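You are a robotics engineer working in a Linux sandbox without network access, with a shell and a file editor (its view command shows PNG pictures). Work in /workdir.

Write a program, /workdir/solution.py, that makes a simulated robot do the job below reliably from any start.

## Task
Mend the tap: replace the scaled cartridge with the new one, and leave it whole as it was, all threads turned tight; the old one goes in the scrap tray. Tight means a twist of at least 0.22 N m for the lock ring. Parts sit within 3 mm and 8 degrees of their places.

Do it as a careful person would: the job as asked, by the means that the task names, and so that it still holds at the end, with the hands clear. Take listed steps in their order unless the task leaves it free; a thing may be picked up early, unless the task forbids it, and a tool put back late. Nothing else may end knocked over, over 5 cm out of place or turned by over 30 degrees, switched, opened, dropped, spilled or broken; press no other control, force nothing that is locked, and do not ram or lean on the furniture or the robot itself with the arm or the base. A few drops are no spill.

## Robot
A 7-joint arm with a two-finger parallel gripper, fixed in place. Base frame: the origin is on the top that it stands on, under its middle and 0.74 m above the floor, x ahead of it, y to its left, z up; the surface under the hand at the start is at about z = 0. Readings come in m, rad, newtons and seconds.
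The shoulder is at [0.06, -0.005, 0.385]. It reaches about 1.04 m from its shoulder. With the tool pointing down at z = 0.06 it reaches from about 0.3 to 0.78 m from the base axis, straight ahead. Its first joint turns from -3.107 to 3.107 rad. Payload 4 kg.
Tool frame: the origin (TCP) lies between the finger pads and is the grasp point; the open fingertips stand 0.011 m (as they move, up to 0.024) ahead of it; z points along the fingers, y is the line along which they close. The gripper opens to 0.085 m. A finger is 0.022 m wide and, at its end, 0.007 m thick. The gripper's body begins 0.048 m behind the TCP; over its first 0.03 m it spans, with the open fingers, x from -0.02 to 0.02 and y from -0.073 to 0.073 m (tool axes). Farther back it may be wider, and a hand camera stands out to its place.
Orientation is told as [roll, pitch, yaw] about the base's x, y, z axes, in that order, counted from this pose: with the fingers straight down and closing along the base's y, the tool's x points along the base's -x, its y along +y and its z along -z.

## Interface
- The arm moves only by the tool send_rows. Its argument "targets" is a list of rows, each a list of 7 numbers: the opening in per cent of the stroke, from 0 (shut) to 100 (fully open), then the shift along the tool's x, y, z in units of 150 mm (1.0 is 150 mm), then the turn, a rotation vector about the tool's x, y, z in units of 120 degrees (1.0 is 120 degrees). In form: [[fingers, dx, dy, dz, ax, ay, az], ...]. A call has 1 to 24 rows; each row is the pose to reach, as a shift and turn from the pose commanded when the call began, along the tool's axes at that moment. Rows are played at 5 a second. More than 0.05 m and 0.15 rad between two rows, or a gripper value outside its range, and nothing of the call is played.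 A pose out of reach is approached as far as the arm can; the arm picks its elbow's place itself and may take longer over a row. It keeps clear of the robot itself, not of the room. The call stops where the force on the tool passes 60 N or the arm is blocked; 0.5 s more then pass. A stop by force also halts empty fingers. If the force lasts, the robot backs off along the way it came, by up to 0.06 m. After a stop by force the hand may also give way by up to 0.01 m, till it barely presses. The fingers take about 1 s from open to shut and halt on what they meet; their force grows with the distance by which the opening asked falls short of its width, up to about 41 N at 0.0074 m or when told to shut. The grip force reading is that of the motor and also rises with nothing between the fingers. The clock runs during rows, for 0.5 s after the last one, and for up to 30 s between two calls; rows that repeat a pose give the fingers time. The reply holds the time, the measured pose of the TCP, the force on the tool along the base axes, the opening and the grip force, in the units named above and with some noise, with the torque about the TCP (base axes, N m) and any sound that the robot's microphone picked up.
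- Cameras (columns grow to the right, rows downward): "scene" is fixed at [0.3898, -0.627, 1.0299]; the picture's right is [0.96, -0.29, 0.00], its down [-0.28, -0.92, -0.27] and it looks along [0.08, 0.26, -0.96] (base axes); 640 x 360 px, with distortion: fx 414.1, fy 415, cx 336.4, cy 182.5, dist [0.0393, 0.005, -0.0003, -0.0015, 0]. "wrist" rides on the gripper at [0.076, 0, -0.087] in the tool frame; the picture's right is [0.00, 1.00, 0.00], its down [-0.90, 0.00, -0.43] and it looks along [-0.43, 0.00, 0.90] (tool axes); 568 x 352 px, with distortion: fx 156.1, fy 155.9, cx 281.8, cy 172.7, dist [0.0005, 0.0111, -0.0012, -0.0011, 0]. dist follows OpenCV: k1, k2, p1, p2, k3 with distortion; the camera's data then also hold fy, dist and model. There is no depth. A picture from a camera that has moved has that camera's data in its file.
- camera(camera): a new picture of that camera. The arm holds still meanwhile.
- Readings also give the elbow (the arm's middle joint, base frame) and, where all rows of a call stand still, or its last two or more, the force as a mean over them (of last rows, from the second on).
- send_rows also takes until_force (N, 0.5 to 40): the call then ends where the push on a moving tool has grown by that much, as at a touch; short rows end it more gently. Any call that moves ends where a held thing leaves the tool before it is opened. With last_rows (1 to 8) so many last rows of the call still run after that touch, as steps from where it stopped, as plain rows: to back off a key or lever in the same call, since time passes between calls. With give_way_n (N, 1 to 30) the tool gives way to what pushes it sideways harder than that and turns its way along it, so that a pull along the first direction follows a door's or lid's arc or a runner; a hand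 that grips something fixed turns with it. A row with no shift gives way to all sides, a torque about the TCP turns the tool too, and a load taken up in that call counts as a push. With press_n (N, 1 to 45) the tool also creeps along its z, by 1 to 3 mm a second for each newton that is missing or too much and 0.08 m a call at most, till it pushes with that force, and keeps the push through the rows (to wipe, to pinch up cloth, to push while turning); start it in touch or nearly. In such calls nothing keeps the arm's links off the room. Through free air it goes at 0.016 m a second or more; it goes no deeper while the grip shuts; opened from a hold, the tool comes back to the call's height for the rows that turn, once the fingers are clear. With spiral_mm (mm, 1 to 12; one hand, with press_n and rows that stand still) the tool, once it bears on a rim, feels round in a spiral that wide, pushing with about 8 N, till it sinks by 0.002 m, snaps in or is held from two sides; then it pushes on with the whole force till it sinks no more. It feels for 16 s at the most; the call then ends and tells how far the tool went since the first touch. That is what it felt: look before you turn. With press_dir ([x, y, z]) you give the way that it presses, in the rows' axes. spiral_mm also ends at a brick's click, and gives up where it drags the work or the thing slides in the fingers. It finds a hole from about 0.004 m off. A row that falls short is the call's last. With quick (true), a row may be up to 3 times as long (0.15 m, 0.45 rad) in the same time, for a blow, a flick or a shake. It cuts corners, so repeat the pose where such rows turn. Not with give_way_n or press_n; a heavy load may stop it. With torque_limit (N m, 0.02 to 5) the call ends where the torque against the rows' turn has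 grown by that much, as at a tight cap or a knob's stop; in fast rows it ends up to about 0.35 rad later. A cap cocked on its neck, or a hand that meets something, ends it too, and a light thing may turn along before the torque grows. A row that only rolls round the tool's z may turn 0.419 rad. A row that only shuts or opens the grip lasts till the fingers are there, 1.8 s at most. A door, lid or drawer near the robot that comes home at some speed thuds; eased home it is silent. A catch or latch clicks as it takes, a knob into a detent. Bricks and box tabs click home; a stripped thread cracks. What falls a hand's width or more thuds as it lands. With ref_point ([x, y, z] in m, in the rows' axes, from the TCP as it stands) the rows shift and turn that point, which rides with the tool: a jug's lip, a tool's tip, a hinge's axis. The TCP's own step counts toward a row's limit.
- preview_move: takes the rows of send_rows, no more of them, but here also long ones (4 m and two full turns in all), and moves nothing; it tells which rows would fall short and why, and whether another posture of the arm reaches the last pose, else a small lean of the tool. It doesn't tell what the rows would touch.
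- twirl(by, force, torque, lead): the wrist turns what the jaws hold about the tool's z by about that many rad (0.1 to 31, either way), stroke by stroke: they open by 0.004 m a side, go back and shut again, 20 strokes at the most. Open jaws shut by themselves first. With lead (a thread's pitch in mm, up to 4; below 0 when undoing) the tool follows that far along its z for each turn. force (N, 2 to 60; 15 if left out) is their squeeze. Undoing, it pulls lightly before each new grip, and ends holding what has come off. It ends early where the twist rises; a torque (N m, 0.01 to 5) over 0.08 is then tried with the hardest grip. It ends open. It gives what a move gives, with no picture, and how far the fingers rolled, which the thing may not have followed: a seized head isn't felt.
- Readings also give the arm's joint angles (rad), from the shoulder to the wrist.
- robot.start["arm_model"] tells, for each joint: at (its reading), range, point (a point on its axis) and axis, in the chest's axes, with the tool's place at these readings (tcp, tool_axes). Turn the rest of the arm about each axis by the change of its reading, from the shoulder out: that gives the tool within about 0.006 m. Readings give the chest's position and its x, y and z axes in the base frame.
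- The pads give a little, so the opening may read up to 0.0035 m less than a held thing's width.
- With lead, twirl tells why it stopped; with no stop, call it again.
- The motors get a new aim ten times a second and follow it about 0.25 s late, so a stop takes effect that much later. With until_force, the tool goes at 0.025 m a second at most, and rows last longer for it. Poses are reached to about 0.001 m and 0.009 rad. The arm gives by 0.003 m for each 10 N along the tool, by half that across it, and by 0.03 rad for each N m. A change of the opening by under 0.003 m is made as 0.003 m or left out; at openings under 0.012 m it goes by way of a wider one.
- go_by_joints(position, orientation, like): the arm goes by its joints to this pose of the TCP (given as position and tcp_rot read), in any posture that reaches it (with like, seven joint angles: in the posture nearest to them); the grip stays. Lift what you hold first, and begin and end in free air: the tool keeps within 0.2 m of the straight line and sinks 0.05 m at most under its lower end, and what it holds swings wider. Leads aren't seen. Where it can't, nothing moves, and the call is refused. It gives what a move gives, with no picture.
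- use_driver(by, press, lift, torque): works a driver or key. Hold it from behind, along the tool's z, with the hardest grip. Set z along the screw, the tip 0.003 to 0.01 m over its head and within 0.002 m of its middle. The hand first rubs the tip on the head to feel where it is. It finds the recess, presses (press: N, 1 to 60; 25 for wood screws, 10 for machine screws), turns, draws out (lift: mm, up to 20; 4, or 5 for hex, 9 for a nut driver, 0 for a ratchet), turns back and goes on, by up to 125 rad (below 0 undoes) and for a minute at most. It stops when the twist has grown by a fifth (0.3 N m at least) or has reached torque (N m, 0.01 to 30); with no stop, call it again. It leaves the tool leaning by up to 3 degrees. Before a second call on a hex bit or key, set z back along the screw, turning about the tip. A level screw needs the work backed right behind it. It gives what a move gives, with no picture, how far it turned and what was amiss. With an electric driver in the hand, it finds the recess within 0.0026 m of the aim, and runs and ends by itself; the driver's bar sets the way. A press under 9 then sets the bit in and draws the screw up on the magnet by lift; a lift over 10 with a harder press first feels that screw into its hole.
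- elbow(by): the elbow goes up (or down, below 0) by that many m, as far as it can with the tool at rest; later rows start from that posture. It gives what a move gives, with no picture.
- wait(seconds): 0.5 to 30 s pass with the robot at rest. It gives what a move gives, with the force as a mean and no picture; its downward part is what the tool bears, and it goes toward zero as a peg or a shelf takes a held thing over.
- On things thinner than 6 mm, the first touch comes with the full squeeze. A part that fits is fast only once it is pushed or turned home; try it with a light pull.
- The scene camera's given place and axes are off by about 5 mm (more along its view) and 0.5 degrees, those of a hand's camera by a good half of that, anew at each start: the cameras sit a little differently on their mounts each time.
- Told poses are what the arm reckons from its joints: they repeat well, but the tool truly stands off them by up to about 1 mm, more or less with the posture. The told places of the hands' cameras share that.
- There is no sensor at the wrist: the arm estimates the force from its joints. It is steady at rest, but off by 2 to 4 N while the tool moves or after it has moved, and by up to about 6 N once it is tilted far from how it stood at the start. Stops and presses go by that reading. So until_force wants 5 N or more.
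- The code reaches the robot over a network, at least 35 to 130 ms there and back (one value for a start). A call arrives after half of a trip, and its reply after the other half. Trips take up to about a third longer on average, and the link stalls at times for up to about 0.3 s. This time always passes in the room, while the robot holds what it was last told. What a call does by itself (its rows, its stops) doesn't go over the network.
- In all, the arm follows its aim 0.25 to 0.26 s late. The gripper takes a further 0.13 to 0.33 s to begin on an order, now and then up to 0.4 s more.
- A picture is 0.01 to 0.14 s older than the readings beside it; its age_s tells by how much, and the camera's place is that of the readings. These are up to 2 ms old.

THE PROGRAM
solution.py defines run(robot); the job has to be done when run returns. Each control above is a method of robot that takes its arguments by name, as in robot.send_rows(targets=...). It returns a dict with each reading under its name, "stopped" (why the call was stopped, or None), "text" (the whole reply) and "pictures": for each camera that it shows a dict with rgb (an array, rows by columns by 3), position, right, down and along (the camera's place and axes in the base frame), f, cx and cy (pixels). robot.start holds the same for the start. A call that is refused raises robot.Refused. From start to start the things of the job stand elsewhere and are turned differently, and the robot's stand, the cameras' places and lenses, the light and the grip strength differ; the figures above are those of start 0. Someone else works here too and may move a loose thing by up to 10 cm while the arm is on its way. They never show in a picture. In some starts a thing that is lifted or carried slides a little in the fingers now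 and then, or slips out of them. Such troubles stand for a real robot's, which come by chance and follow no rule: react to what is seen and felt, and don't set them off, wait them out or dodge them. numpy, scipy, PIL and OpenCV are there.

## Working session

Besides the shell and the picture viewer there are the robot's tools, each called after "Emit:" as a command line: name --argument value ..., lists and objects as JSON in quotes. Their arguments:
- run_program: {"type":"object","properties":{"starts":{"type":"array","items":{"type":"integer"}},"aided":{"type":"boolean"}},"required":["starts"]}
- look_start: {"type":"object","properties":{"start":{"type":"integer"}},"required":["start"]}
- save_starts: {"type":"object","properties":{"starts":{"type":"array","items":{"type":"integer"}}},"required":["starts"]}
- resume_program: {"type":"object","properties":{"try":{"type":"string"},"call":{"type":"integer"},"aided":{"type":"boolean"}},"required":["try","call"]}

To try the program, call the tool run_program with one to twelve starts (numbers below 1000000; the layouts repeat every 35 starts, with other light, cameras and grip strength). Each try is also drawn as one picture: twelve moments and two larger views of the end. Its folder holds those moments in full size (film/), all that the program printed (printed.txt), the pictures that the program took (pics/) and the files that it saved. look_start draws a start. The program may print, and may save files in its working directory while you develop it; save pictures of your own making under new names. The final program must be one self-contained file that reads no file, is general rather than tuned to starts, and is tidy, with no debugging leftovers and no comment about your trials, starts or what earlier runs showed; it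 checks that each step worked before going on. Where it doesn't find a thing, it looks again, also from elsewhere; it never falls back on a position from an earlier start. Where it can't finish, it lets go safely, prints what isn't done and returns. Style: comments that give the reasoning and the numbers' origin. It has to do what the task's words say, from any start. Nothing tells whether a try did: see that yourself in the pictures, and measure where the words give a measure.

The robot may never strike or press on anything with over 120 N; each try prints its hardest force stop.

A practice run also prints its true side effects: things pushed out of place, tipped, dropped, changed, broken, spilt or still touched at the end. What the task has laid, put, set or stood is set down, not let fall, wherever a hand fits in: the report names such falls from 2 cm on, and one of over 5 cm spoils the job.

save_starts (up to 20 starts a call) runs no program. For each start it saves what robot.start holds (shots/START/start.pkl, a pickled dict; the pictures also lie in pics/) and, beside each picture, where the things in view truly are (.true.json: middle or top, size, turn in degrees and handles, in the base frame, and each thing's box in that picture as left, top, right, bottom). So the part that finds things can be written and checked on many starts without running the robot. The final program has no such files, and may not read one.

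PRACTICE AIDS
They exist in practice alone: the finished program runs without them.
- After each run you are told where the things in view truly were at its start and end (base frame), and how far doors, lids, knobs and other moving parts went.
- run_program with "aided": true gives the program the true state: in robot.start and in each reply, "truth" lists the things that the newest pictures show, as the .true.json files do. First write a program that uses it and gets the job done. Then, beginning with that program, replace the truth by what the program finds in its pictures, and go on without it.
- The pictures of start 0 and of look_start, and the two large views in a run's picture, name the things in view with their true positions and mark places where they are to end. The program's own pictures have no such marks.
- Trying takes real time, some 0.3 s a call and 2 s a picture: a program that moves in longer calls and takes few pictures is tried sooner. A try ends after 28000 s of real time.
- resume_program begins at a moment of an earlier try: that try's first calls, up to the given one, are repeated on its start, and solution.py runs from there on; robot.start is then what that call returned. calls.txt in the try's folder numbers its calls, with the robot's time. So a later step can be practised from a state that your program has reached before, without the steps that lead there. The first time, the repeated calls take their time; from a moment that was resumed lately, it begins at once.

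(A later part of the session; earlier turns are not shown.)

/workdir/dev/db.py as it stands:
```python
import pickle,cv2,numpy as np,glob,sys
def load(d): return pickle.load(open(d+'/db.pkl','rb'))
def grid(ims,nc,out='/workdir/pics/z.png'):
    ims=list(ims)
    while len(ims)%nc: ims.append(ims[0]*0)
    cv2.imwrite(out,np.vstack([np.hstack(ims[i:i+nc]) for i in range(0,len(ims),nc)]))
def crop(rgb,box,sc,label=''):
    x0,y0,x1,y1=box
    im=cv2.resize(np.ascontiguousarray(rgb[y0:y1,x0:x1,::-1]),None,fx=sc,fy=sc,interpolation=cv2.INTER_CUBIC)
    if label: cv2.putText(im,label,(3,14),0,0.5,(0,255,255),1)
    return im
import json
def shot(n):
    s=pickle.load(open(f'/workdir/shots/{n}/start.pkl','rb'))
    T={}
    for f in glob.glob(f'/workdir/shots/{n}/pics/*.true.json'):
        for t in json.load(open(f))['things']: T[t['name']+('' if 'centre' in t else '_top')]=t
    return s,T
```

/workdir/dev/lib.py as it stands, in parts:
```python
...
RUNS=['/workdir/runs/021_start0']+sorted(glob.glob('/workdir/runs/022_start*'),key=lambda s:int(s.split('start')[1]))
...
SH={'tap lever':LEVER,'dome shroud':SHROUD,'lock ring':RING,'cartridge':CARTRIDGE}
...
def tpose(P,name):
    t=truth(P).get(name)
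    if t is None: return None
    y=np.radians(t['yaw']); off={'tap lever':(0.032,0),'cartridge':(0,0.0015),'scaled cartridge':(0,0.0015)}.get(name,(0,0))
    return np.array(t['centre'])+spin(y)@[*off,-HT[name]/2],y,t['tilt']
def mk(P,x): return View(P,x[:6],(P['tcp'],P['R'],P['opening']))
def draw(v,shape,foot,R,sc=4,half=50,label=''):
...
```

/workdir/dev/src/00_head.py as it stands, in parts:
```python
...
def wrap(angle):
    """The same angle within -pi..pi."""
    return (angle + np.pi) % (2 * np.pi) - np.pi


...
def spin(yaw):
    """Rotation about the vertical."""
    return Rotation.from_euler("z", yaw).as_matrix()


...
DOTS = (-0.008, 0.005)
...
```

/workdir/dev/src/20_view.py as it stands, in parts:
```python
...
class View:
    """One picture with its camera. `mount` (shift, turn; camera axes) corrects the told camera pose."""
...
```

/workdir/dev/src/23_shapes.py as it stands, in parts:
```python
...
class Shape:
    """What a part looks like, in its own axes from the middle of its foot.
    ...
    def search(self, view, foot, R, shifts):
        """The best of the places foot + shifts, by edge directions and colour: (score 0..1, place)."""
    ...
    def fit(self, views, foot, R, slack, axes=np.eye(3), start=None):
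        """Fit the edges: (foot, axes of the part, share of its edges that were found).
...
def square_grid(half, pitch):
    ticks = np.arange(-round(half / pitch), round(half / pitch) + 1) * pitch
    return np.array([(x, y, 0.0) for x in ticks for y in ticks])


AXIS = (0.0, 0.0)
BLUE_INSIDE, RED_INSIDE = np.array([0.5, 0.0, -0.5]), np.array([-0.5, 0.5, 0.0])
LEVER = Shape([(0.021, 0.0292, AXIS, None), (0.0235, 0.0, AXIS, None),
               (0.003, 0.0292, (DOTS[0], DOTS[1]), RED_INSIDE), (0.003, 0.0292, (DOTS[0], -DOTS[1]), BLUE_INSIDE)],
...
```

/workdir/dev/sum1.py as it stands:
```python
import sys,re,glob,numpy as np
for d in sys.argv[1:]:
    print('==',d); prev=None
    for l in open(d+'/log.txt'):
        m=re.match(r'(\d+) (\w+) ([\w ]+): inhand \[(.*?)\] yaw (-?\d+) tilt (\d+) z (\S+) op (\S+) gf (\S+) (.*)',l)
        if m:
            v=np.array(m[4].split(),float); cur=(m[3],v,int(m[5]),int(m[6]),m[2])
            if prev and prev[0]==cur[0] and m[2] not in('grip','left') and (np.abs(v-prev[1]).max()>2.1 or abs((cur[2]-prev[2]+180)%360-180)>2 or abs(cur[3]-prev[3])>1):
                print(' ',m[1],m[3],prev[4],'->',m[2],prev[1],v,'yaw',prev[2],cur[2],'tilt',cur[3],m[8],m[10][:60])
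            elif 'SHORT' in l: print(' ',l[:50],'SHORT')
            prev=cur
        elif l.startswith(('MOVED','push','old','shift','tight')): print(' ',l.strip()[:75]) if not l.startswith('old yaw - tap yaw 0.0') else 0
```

```bash
cd /workdir && python - <<'EOF'
s=open('dev/src/23_shapes.py').read()
s=s[:s.index('LEVER = Shape')]
s+='''LEVER = Shape([(0.0208, 0.0299, AXIS, None), (0.0234, 0.0011, AXIS, None),
               (0.0027, 0.0299, (DOTS[0], DOTS[1]), RED_INSIDE), (0.0027, 0.0299, (DOTS[0], -DOTS[1]), BLUE_INSIDE)],
              [(0.0234, 0.0, 0.024)], chrome, [(0.016, 0.029)], [(0.03, 0.029)])
SHROUD = Shape([(0.0132, 0.027, AXIS, None), (0.0278, 0.0005, AXIS, None), (0.0278, 0.020, AXIS, None)],
               [(0.0278, 0.0, 0.020)], chrome, [(0.019, 0.026)], [(0.008, 0.026), (0.034, 0.02)])
RING = Shape([(0.024, 0.0153, AXIS, None), (0.0125, 0.0153, AXIS, None), (0.0241, 0.0012, AXIS, None)],
             [(0.024, 0.0, 0.0153)], brass, [(0.018, 0.015)], [(0.031, 0.008)])
CARTRIDGE = Shape([(0.0171, 0.0082, AXIS, BLUE_INSIDE), (0.0173, 0.0369, AXIS, BLUE_INSIDE),
                   (0.012, 0.0369, AXIS, -BLUE_INSIDE), (0.012, 0.0494, AXIS, None)],
                  [(0.0171, 0.0, 0.0369), (0.012, 0.0369, 0.0494), (0.006, 0.0494, 0.068)],
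                  blue, [(0.015, 0.037), (0.0172, 0.025)], [(0.008, 0.0494), (0.025, 0.02)])
'''
open('dev/src/23_shapes.py','w').write(s)
EOF
cat > /tmp/b.py <<'EOF'
exec(open('/workdir/dev/lib.py').read())
C=pickle.load(open('dev/cal.pkl','rb'))
ims=[]
for d in RUNS:
    D=load(d); x=C[d]
    for name,sh in SH.items():
        A=[P for P in D if P['tag']=='above '+name]; G=[P for P in D if P['tag']=='grip '+name]
        if not A or not G: continue
        P=G[-1]; v=mk(P,x); f0,y,_=tpose(P,name); t0=P['R'].T@(f0-P['tcp']); y0=y-np.arctan2(-P['R'][0,1],P['R'][1,1]); f0[2]=0.009
        sc,f=sh.search(v,f0,spin(y),square_grid(0.004,0.001)); f,R,q=sh.fit([v],f,spin(y),[.003,.003,.0005,1e-3,1e-3,.1])
        h=P['R'].T@(f-P['tcp']); hR=P['R'].T@R
        o=f'{d[-7:]} {name[-6:]} {h*1000}'
        for P in (G[-1],A[-1]):
            v=mk(P,x); f,R=P['tcp']+P['R']@h,P['R']@hR
            sh_=np.array([(a,0,b) for a in np.arange(-2,2.1,.5) for b in np.arange(-2,10,.5)])*1e-3@P['R'].T
            sc,st=sh.search(v,f,R,sh_)
            f2,R2,q=sh.fit([v],f,R,[.001,.0005,.005,.005,.04,.1],P['R'],st)
            e=P['R'].T@(f2-f)*1000; a=np.degrees(P['R'].T@Rotation.from_matrix(R2@R.T).as_rotvec())
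            o+=f' | {sc:.2f} {q:.2f} [{e[0]:4.1f} {e[1]:4.1f} {e[2]:4.1f}] [{a[1]:4.1f} {a[2]:4.1f}]'
        f1,y,tl=tpose(P,name); t1=P['R'].T@(f1-P['tcp']); y1=y-np.arctan2(-P['R'][0,1],P['R'][1,1])
        print(o,'true',np.round((t1-t0)*1000,1),tl,round(np.degrees(wrap(y0-y1))))
        if name=='dome shroud': ims.append(draw(v,sh,f2,R2,label=d[-7:]))
grid(ims,4)
EOF
python /tmp/b.py | sed 's/k ring/ring/' | sort -k2,2 -s
```

```text
_start0  lever [ 0.336 -0.482 25.591] | 0.55 0.88 [-0.1 -0.0  0.2] [ 0.1  0.1] | 0.62 0.93 [ 0.3  0.1  0.2] [ 0.1  0.1] true [1.  0.2 0.6] 0 0
_start0 shroud [-0.498 -0.537 23.064] | 0.67 0.87 [-0.1 -0.0 -0.2] [-0.6  0.0] | 0.54 0.79 [-0.7  0.1 -0.3] [-0.6 -0.1] true [-0.2 -0.1 -0.6] 0 0Traceback (most recent call last):
  File "/tmp/b.py", line 10, in <module>
    sc,f=sh.search(v,f0,spin(y),square_grid(0.004,0.001)); f,R,q=sh.fit([v],f,spin(y),[.003,.003,.0005,1e-3,1e-3,.1])
         ~~~~~~~~~^^^^^^^^^^^^^^^^^^^^^^^^^^^^^^^^^^^^^^^
  File "/workdir/dev/src/23_shapes.py", line 68, in search
    score += sign * sample(field, view.project(places + patch)).mean(1)
                    ~~~~~~^^^^^^^^^^^^^^^^^^^^^^^^^^^^^^^^^^^^^
  File "/workdir/dev/src/20_view.py", line 4, in sample
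    return cv2.remap(image, pixels.astype(np.float32), None, how)
           ~~~~~~~~~^^^^^^^^^^^^^^^^^^^^^^^^^^^^^^^^^^^^^^^^^^^^^
cv2.error: OpenCV(4.12.0) /io/opencv/modules/imgproc/src/imgwarp.cpp:1703: error: (-215:Assertion failed) !_map1.empty() in function 'remap'
```

```bash
cd /workdir && sed -i 's/brass, \[(0.018, 0.015)\]/brass, [(0.018, 0.0153)]/' dev/src/23_shapes.py && python /tmp/b.py | sed 's/k ring/ring/' | sort -k2,2 -s
```

```text
_start0  lever [ 0.336 -0.482 25.591] | 0.55 0.88 [-0.1 -0.0  0.2] [ 0.1  0.1] | 0.62 0.93 [ 0.3  0.1  0.2] [ 0.1  0.1] true [1.  0.2 0.6] 0 0
_start2  lever [ 1.062  0.628 25.75 ] | 0.60 0.91 [-0.1 -0.0  0.1] [ 0.0 -0.2] | 0.55 0.91 [-0.1 -0.1  0.4] [ 0.1 -0.1] true [ 0.1 -0.5  0.3] 0 0
_start3  lever [-0.34   0.33  24.665] | 0.58 0.88 [-0.1 -0.0  0.0] [-0.1 -0.2] | 0.60 0.89 [ 0.0 -0.2  0.2] [-0.1  0.6] true [-0.3 -0.1  0.1] 0 0
_start4  lever [ 1.901 -0.992 25.618] | 0.56 0.85 [-0.1  0.0  0.1] [-0.1  0.0] | 0.54 0.92 [-0.2  0.1  0.3] [ 0.0  0.1] true [-0.3  0.3  0.2] 0 0
start11  lever [ 1.151  1.206 25.083] | 0.51 0.79 [ 0.1  0.0  0.1] [ 0.3  0.0] | 0.47 0.77 [-0.6 -1.4 -0.6] [ 2.4  2.1] true [ 0.4 -0.1  2.3] 3 0
start12  lever [-1.37  -0.262 25.344] | 0.54 0.92 [-0.0  0.0  0.0] [ 0.0 -0.0] | 0.57 0.88 [ 0.1  0.1  0.2] [ 0.1  0.0] true [-0.1  0.3  0.3] 0 0
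start15  lever [ 0.242  1.225 24.671] | 0.53 0.85 [-0.1 -0.0 -0.0] [-0.3 -0.0] | 0.50 0.92 [-0.2 -0.4  0.7] [ 0.0  1.2] true [-0.2  0.7  0.6] 0 1
start18  lever [ 1.087  0.607 25.706] | 0.53 0.89 [-0.2 -0.0  0.3] [-0.0 -0.0] | 0.60 0.94 [-0.7  0.1  0.5] [ 0.3  0.1] true [-0.1  0.2  0.8] 0 0
start21  lever [ 2.064 -0.125 25.539] | 0.45 0.78 [-0.0  0.0  0.3] [ 0.3  0.2] | 0.53 0.92 [-1.7 -0.3 -0.5] [ 0.7 -1.7] true [ 0.2 -1.   0.5] 1 0
start25  lever [ 0.329  1.229 25.741] | 0.52 0.81 [ 0.1 -0.0  0.0] [ 0.2  0.0] | 0.38 0.59 [-0.1 -1.5 -0.1] [ 0.1  1.4] true [-1.2  0.7  0.1] 0 0
start32  lever [ 0.986 -0.233 25.858] | 0.56 0.86 [-0.1 -0.0  0.2] [ 0.2 -0.2] | 0.51 0.82 [ 0.3  0.4  0.6] [ 2.1  0.2] true [ 0.2 -0.1  2.5] 2 0
_start0 ring [-0.234 -0.461 22.12 ] | 0.83 0.86 [-0.1 -0.0  0.1] [-0.1  0.0] | 0.78 0.75 [-0.1  0.6 -0.1] [ 1.1 -0.1] true [-0.5  0.4 -0.2] 0 0
_start2 ring [ 0.526  0.603 21.532] | 0.85 0.87 [ 0.0 -0.0 -0.1] [-0.2 -0.0] | 0.81 0.82 [-0.3 -0.1  0.3] [ 1.3  0.1] true [-0.4  0.1  0.7] 0 0
_start3 ring [-0.359  0.195 22.052] | 0.83 0.89 [-0.1 -0.0  0.1] [-0.1  0.0] | 0.80 0.74 [-0.1 -0.4  0.0] [ 1.4 -0.0] true [0.5 0.3 0.3] 0 -1
_start4 ring [ 0.513 -0.789 22.299] | 0.80 0.87 [ 0.1 -0.0 -0.1] [ 0.2 -0.0] | 0.76 0.82 [ 0.6  0.5  0.4] [ 0.2  0.0] true [-0.5  0.1  0. ] 0 1
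start11 ring [ 1.102  1.151 21.755] | 0.50 0.94 [ 0.2  0.0 -0.3] [ 0.3 -0.0] | 0.68 0.61 [-0.5 -1.2 -0.7] [ 1.7  0.4] true [-0.1 -0.5  0.8] 0 0
start12 ring [-1.066 -0.028 21.978] | 0.87 0.93 [-0.1  0.0  0.0] [-0.5 -0.0] | 0.81 0.78 [-0.1 -0.2  0.2] [ 0.8  0.0] true [-0.6  0.7  0.7] 0 0
start15 ring [ 1.397 -0.794 22.79 ] | 0.61 0.92 [ 0.0  0.0 -0.1] [ 0.1 -0.0] | 0.69 0.69 [-0.7  1.0 -1.2] [ 1.5 -0.4] true [0.3 0.1 0.3] 0 1
start18 ring [ 0.331 -0.834 22.156] | 0.59 0.95 [-0.0  0.0  0.0] [ 0.0 -0.0] | 0.75 0.75 [-0.6  0.7 -1.0] [ 1.7 -0.3] true [-0.9  0.6  0.5] 0 0
start21 ring [-0.431 -0.13  21.781] | 0.81 0.88 [ 0.0 -0.0  0.0] [ 0.1 -0.0] | 0.73 0.68 [ 0.0 -0.8  0.2] [ 1.8  0.2] true [-0.1  0.4  0.3] 0 1
start25 ring [ 1.287 -0.872 21.99 ] | 0.75 0.86 [ 0.1 -0.0 -0.2] [ 0.1  0.1] | 0.78 0.64 [ 0.6  0.1  1.1] [ 0.7  0.0] true [-0.2 -0.4  1.1] 1 1
start32 ring [ 0.492 -0.403 22.281] | 0.83 0.86 [-0.2 -0.0  0.2] [-0.2  0.1] | 0.74 0.69 [-0.2 -0.4  1.1] [-0.4 -0.0] true [0.6 0.4 0.6] 0 0
_start0 shroud [-0.498 -0.537 23.064] | 0.67 0.87 [-0.1 -0.0 -0.2] [-0.6  0.0] | 0.54 0.79 [-0.7  0.1 -0.3] [-0.6 -0.1] true [-0.2 -0.1 -0.6] 0 0
_start2 shroud [ 0.216  0.66  22.475] | 0.64 0.85 [-0.0  0.0 -0.3] [-0.5 -0.0] | 0.49 0.79 [ 0.3 -0.1 -0.1] [-1.1 -0.0] true [-0.4 -0.5 -0.6] 0 0
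_start3 shroud [-1.222  0.204 23.72 ] | 0.66 0.82 [-0.1 -0.0  0.2] [-0.1 -0.0] | 0.53 0.77 [-0.0  0.8 -0.4] [-1.1  0.2] true [-0.5 -0.3 -0.4] 0 0
_start4 shroud [ 0.963 -1.041 23.47 ] | 0.65 0.85 [-0.2  0.0 -0.1] [-0.8 -0.0] | 0.54 0.80 [-0.6  0.0 -1.0] [-1.0 -0.1] true [ 0.2  1.2 -0.9] 0 0
start11 shroud [ 0.682  1.148 23.348] | 0.64 0.73 [-0.1  0.0 -0.4] [-0.8  0.0] | 0.49 0.81 [-0.9 -0.4 -2.3] [-1.4  4.3] true [ 0.   0.1 -0.3] 0 1
start12 shroud [-1.936  0.083 23.736] | 0.58 0.80 [ 0.0 -0.0 -0.3] [-0.5  0.0] | 0.41 0.75 [-0.1  0.6 -0.3] [-1.1  0.1] true [-0.3 -0.3  0.4] 0 1
start15 shroud [-0.575  0.866 22.621] | 0.59 0.87 [-0.1 -0.0 -0.2] [-0.6  0.0] | 0.45 0.81 [ 0.1  0.3 -0.4] [-1.2  0.1] true [-0.9  0.8 -0. ] 0 0
start18 shroud [-0.21   0.816 23.437] | 0.65 0.87 [-0.3 -0.0  0.0] [-0.7 -0.0] | 0.45 0.79 [ 0.2 -0.2  0.1] [-1.0 -0.0] true [ 0.4 -0.3 -0.4] 1 0
start21 shroud [-1.623  0.346 23.23 ] | 0.57 0.75 [-0.1  0.0 -0.3] [-0.7  0.1] | 0.51 0.75 [ 0.1  0.4 -0.6] [-1.7  0.2] true [-1.  -0.5  0. ] 0 1
start25 shroud [ 1.466 -0.684 22.728] | 0.62 0.77 [ 0.0  0.0 -0.2] [-0.4  0.1] | 0.44 0.70 [-0.8  0.2 -0.5] [-0.8 -0.0] true [0.8 1.5 0.2] 0 0
start32 shroud [ 0.695 -0.093 23.546] | 0.66 0.76 [-0.1 -0.0  0.0] [-0.2 -0.0] | 0.51 0.67 [-0.4  0.1 -0.8] [-1.4 -0.2] true [-0.3  0.  -0.5] 0 -1
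_start0 tridge [-0.222 -0.225 74.307] | 0.82 0.89 [ 0.0  0.0  0.1] [ 0.1  0.0] | 0.84 0.75 [-0.0  0.1  3.5] [-0.3  0.0] true [-0.4 -0.4  4.5] 0 0
_start2 tridge [-0.018 -0.276 74.37 ] | 0.84 0.73 [-0.3 -0.0  0.1] [-0.6  0.0] | 0.78 0.71 [-0.5  0.4 -1.5] [-0.6  0.2] true [-1.6 -0.4 -0.3] 0 -1
_start3 tridge [-0.78   0.399 75.24 ] | 0.79 0.93 [-0.1 -0.0  0.2] [ 0.0 -0.0] | 0.76 0.74 [ 0.0  0.2  1.0] [-1.0  0.2] true [-1.3  0.1 -0.5] 0 0
_start4 tridge [ 0.074 -0.832 74.715] | 0.75 0.94 [-0.0 -0.0  0.6] [ 0.4 -0.0] | 0.77 0.97 [-0.6  0.0 -1.5] [-0.7  0.0] true [ 0.2 -0.2  0.1] 0 0
_start6 tridge [ 2.077  0.248 73.708] | 0.36 0.12 [ 0.0 -0.1  2.0] [-0.6 -0.1] | 0.01 0.26 [ 0.4  0.2  5.7] [-1.8 -0.1] true [ 13.5 408.3 152.8] 90 -92
start11 tridge [ 0.294 -0.915 74.63 ] | 0.79 0.97 [-0.2  0.0  0.1] [-0.2 -0.0] | 0.62 0.42 [ 0.1  0.5 -0.4] [-0.5  0.1] true [-0.7 -0.1  3. ] 0 0
start12 tridge [ 0.185  1.346 76.006] | 0.73 0.65 [-0.0  0.0  0.2] [ 0.1 -0.0] | 0.82 0.59 [-0.6 -0.4 -2.7] [-0.5 -0.1] true [ 1.3  0.4 -0.3] 0 0
start15 tridge [ 0.608  1.452 74.626] | 0.85 0.78 [-0.1  0.0 -0.4] [-0.4 -0.0] | 0.57 0.25 [-0.0 -0.5 -0.9] [ 1.1  0.2] true [ 0.1  0.8 -0.5] 0 0
start18 tridge [ 0.004  0.579 74.838] | 0.89 0.68 [-0.1  0.0  0.2] [-0.1  0.0] | 0.78 0.74 [-0.8  0.0 -1.7] [-0.2 -0.0] true [-1.2  0.1 -0.1] 0 0
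start21 tridge [ 1.146  0.838 75.541] | 0.61 0.67 [-0.3 -0.1  0.2] [-0.9  0.0] | 0.74 0.47 [-0.9 -0.4 -2.4] [-0.2 -0.2] true [ 0.1 -0.5 -0.3] 0 0
start25 tridge [-1.676  0.203 75.05 ] | 0.89 0.68 [-0.2  0.0 -0.1] [-0.8  0.0] | 0.81 0.67 [ 0.1 -0.6  0.3] [-1.7 -0.6] true [-1.3  0.5 -0.5] 0 0
start32 tridge [ 0.645  0.355 74.267] | 0.92 0.63 [-0.4  0.1  0.5] [-1.2  0.1] | 0.84 0.61 [-0.4 -0.1 -0.4] [-1.1 -0.0] true [ 0.2 -0.8  0. ] 0 0
```

```bash
cd /workdir && cat > /tmp/c.py <<'EOF'
exec(open('/workdir/dev/lib.py').read())
for d in (RUNS[6],):
    D=load(d)
    for P in D:
        if P['cam']!='wrist' or P['tag'].split()[0] not in ('cal','grip','above','around','tap'): continue
        v=View(P); o=(v.origin-P['tcp'])@P['R']*1000; a=v.axes@P['R']
        print(P['tag'][:22].ljust(22),o,np.degrees(Rotation.from_matrix(a).as_euler('xyz')),P['opening'])
EOF
python /tmp/c.py
```

```text
cal                    [ 77.535   0.26  -86.422] [  0.028  25.402 -90.021] 0.0853
cal                    [ 75.835   1.03  -86.398] [ -0.005  25.435 -90.052] 0.0853
cal                    [ 75.324  -0.692 -86.35 ] [  0.012  25.498 -90.146] 0.0853
cal                    [ 76.667  -0.908 -85.941] [ -0.093  25.53  -90.067] 0.0853
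tap around tap lever   [ 75.437  -0.673 -86.424] [ -0.054  25.52  -90.066] 0.0853
tap grip tap lever     [ 75.161  -0.713 -86.204] [ -0.047  25.545 -89.997] 0.0463
tap around dome shroud [ 75.284   0.297 -86.3  ] [  0.046  25.545 -90.042] 0.0752
tap grip dome shroud   [ 75.261   0.612 -86.301] [ -0.012  25.518 -90.019] 0.0556
tap around lock ring   [ 76.78    1.049 -86.345] [ -0.019  25.486 -90.043] 0.0799
tap grip lock ring     [ 76.04   -1.011 -86.552] [  0.067  25.558 -90.009] 0.0468
tap around scaled cart [ 75.906  -0.901 -86.499] [ -0.042  25.538 -90.017] 0.0752
tap grip scaled cartri [ 75.906  -0.901 -86.499] [ -0.053  25.558 -90.021] 0.0237
around cartridge       [ 76.052  -1.052 -86.101] [  0.018  25.561 -90.002] 0.0853
grip cartridge         [ 76.228  -1.121 -86.404] [ -0.043  25.508 -90.016] 0.0088
above cartridge        [ 75.553   1.021 -86.195] [  0.011  25.528 -90.062] 0.0088
around lock ring       [ 76.948   1.141 -86.388] [ -0.054  25.486 -90.046] 0.0853
grip lock ring         [ 76.95    0.954 -86.39 ] [ -0.008  25.49  -90.04 ] 0.0468
above lock ring        [ 75.744  -0.808 -86.302] [ -0.03   25.505 -89.979] 0.0468
around dome shroud     [ 76.871   1.036 -86.082] [ -0.057  25.449 -90.116] 0.0853
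grip dome shroud       [ 77.02    0.854 -86.157] [ -0.022  25.457 -90.014] 0.0552
above dome shroud      [ 75.377   0.444 -86.499] [ -0.019  25.512 -90.067] 0.0552
around tap lever       [ 76.796   0.508 -86.47 ] [  0.05   25.456 -89.972] 0.0853
grip tap lever         [ 77.206   0.784 -86.408] [ -0.022  25.444 -90.075] 0.0463
above tap lever        [ 75.291  -1.216 -86.276] [  0.082  25.544 -89.943] 0.0463
```

```bash
cd /workdir && cat > /tmp/c.py <<'EOF'
exec(open('/workdir/dev/lib.py').read())
C=pickle.load(open('dev/cal.pkl','rb'))
for d in RUNS:
    D=[P for P in load(d) if P['cam']=='wrist']
    A=np.concatenate([np.c_[P['R'],np.eye(3)[:,:2]] for P in D]); b=np.concatenate([P['position']-P['tcp'] for P in D])
    x=np.linalg.lstsq(A,b,rcond=None)[0]; r=(b-A@x).reshape(-1,3)*1000
    T=shot(int(d.split('start')[1]))[1]
    print(d[-7:],'mount',x[:3]*1000,'base off',x[3:]*1000,'res',r.std(0),abs(r).max(0),'cal-true',(C[d][6:8]-T['dome shroud']['centre'][:2])*1000)
    if d==RUNS[6]:
        for P,rr in list(zip(D,r))[::3]: print('   ',P['tag'][:20].ljust(20),P['tcp'],rr+np.r_[x[3:]*1000,0])
EOF
python /tmp/c.py
```

```text
_start0 mount [ 76.282   0.094 -86.356] base off [0.094 0.974] res [0.214 0.244 0.185] [0.533 0.775 0.465] cal-true [-0.064  0.474]
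_start1 mount [ 76.276  -0.017 -86.407] base off [-0.558 -0.689] res [0.203 0.168 0.353] [0.445 0.423 1.293] cal-true [-0.002 -1.526]
_start2 mount [ 76.375  -0.009 -86.434] base off [-0.435 -0.723] res [0.167 0.197 0.257] [0.49  0.458 0.777] cal-true [ 0.539 -0.78 ]
_start3 mount [ 76.362  -0.054 -86.277] base off [-1.106  0.569] res [0.179 0.177 0.177] [0.482 0.407 0.476] cal-true [-1.339  1.11 ]
_start4 mount [ 76.296   0.043 -86.298] base off [1.226 0.113] res [0.195 0.282 0.289] [0.546 1.009 1.592] cal-true [ 1.693 -0.495]
_start6 mount [ 76.298  -0.068 -86.373] base off [-0.68   0.723] res [0.22  0.245 0.285] [0.512 0.72  1.362] cal-true [-0.127  0.177]
start11 mount [ 76.323   0.009 -86.302] base off [-0.798  0.846] res [0.175 0.203 0.189] [0.436 0.609 0.446] cal-true [-0.966  0.941]
    over                 [ 0.204 -0.344  0.38 ] [-0.515  1.019  0.07 ]
    cal                  [ 0.204 -0.344  0.235] [-0.648  1.034  0.046]
    tap around tap lever [ 0.204 -0.344  0.198] [-0.743  0.837  0.118]
    left tap lever       [ 0.351 -0.208  0.035] [-0.701  0.739 -0.001]
    tap around dome shro [ 0.204 -0.344  0.167] [-0.666  0.847 -0.002]
    left dome shroud     [-0.036 -0.424  0.032] [-0.857  0.557  0.046]
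    tap around lock ring [ 0.204 -0.344  0.17 ] [-0.874  0.726  0.046]
    left lock ring       [-0.067 -0.326  0.031] [-0.856  0.881 -0.43 ]
    ontap scaled cartrid [ 0.204 -0.344  0.217] [-0.74   0.807  0.251]
    tray                 [ 0.582 -0.294  0.119] [-0.846  0.827 -0.005]
    high cartridge       [ 0.403 -0.395  0.26 ] [-0.852  0.965 -0.081]
    around cartridge     [ 0.403 -0.395  0.083] [-0.844  0.697 -0.202]
    seated cartridge     [ 0.204 -0.344  0.2  ] [-1.114  0.718 -0.053]
    hover lock ring      [-0.069 -0.326  0.06 ] [-0.788  0.635  0.099]
    above lock ring      [ 0.204 -0.344  0.219] [-0.812  0.587 -0.002]
    hover dome shroud    [-0.037 -0.425  0.062] [-0.637  1.455 -0.106]
    grip dome shroud     [-0.037 -0.425  0.033] [-0.711  0.832 -0.148]
    high tap lever       [ 0.352 -0.209  0.26 ] [-0.659  0.832 -0.295]
    around tap lever     [ 0.351 -0.209  0.034] [-0.491  0.481  0.17 ]
    seated tap lever     [ 0.204 -0.344  0.233] [-0.733  0.887  0.07 ]
start12 mount [ 76.389  -0.023 -86.339] base off [-0.475  0.906] res [0.191 0.244 0.204] [0.481 0.67  0.813] cal-true [-0.704  1.164]
start15 mount [ 76.27    0.056 -86.395] base off [-0.836 -0.274] res [0.245 0.233 0.293] [0.881 0.675 1.147] cal-true [-0.723 -0.457]
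start18 mount [ 76.289   0.015 -86.357] base off [-0.507 -0.799] res [0.187 0.227 0.209] [0.623 0.606 0.525] cal-true [ 0.158 -0.117]
start21 mount [ 76.341   0.028 -86.29 ] base off [ 0.078 -1.183] res [0.239 0.222 0.214] [0.798 0.837 0.73 ] cal-true [-0.38  -1.737]
start25 mount [ 76.315   0.044 -86.274] base off [-1.192 -0.074] res [0.237 0.281 0.334] [0.848 0.702 2.108] cal-true [-1.856  0.232]
start32 mount [ 76.317  -0.019 -86.371] base off [-0.333  0.664] res [0.245 0.257 0.338] [0.655 1.01  2.008] cal-true [-0.396 -0.795]
```

```bash
cd /workdir
python dev/sum1.py runs/021_start0 runs/022_start* | grep -v -e push -e tight | cut -c1-150; grep -h -B6 LOST runs/022_start6/log.txt | cut -c1-220
```

```text
== runs/021_start0
273 touch cartridge: inhand [-10.  -0.  28.] yaw 22 tilt 1 z 0.100 op 0.0239 gf 39.2 []  SHORT
275 left cartridge: inhand [-34.  52.  96.] yaw 1 tilt 90 z 0.028 op 0.0605 gf 0.1 []  
296 grip cartridge: inhand [-0.  0. 55.] yaw -86 tilt 90 z 0.028 op 0.0 gf 31.9 []  
298 up cartridge: inhand [ -3.  -2. 233.] yaw -86 tilt 90 z 0.028 op 0.0 gf 32.3 []  
305 over cartridge: inhand [ 15. 406. 234.] yaw 6 tilt 90 z 0.028 op 0.0 gf 32.2 []  
309 above cartridge: inhand [ 13. 408. 208.] yaw 6 tilt 90 z 0.028 op 0.0 gf 32.2 []  
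309 LOST cartridge: inhand [ 13. 408. 208.] yaw 6 tilt 90 z 0.028 op 0.0 gf 32.2 []  Traceback (most recent call last):
  File "/workdir/dev/sum1.py", line 4, in <module>
    for l in open(d+'/log.txt'):
             ~~~~^^^^^^^^^^^^^^
FileNotFoundError: [Errno 2] No such file or directory: 'runs/021_start0/log.txt'
```

```bash
cd /workdir && python dev/sum1.py runs/022_start* | grep -v -e push -e tight | cut -c1-150
```

```text
== runs/022_start1
  212 lock ring over -> low [ 0. -0. 14.] [-0.  0. 15.] yaw -113 -116 tilt 0 0.0475 []  
  241 scaled cartridge clear -> up [-0. -0. 30.] [-1.  1. 33.] yaw -147 -146 tilt 0 0.0238 []  
  276 cartridge grip -> up [-10.   0.  28.] [-68.  -6. 182.] yaw 49 72 tilt 0 0.0 [] 5: the held thing left the tool; the commanded pose is  
  280 cartridge up -> over [-68.  -6. 182.] [-107. -586.  194.] yaw 72 125 tilt 0 0.0 []  
  282 cartridge over -> low [-107. -586.  194.] [ -44. -586.   29.] yaw 125 125 tilt 0 0.0 []  
== runs/022_start11
  39 tap lever over -> low [-1. -0. 11.] [-1.  0. 12.] yaw 180 -179 tilt 3 0.0463 []  
  67 dome shroud up -> over [-0.  0. 10.] [ 0. -0.  9.] yaw -124 -118 tilt 0 0.0552 []  
  291 cartridge over -> above [ 1.  0. 41.] [ 0.  0. 44.] yaw -90 -90 tilt 0 0.0088 []  
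  517 tap lever up -> over [-0.  0. 10.] [-1.  0. 12.] yaw 180 179 tilt 3 0.0463 []  
  525 tap lever above -> down [-0. -1. 12.] [-1. -0. 11.] yaw 179 179 tilt 1 0.0463 [] 13: the force on the tool changed by as much as was ask 
== runs/022_start12
  shift [ 0.0008  0.001  -0.0114]
== runs/022_start15
  57 dome shroud up -> over [ 1. -0. 10.] [1. 0. 9.] yaw -124 -118 tilt 1 0.0552 []  
== runs/022_start18
  shift [-0.00171303 -0.00069046 -0.0407    ]
== runs/022_start2
  old yaw - tap yaw -0.9999999999999887
  MOVED cartridge [ 0.04115412 -0.02997004  0.        ]
  shift [-0.0010963   0.00111472 -0.04      ]
== runs/022_start21
== runs/022_start25
  shift [ 0.00055811 -0.00178654 -0.0405    ]
== runs/022_start3
== runs/022_start32
  shift [ 0.001   0.0008 -0.0148]
  561 tap lever grip -> up [-0. -1. 11.] [ 1. -1. 13.] yaw -179 -179 tilt 3 0.0468 []  
== runs/022_start4
== runs/022_start6
  67 dome shroud over -> low [ 1. -0. 10.] [ 0.  1. 10.] yaw -140 -136 tilt 0 0.0549 []  
  228 scaled cartridge grip -> pulled [-6.  0. 30.] [-7.  1. 36.] yaw -140 -144 tilt 0 0.0236 []  
  270 low cartridge: inhand [-10.  -0.  28.] yaw 22  SHORT
  273 touch cartridge: inhand [-10.  -0.  28.] yaw 2 SHORT
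  298 cartridge grip -> up [-0.  0. 55.] [ -3.  -2. 233.] yaw -86 -86 tilt 90 0.0 []  
  305 cartridge up -> over [ -3.  -2. 233.] [ 15. 406. 234.] yaw -86 6 tilt 90 0.0 []  
  309 cartridge over -> above [ 15. 406. 234.] [ 13. 408. 208.] yaw 6 6 tilt 90 0.0 []  
```

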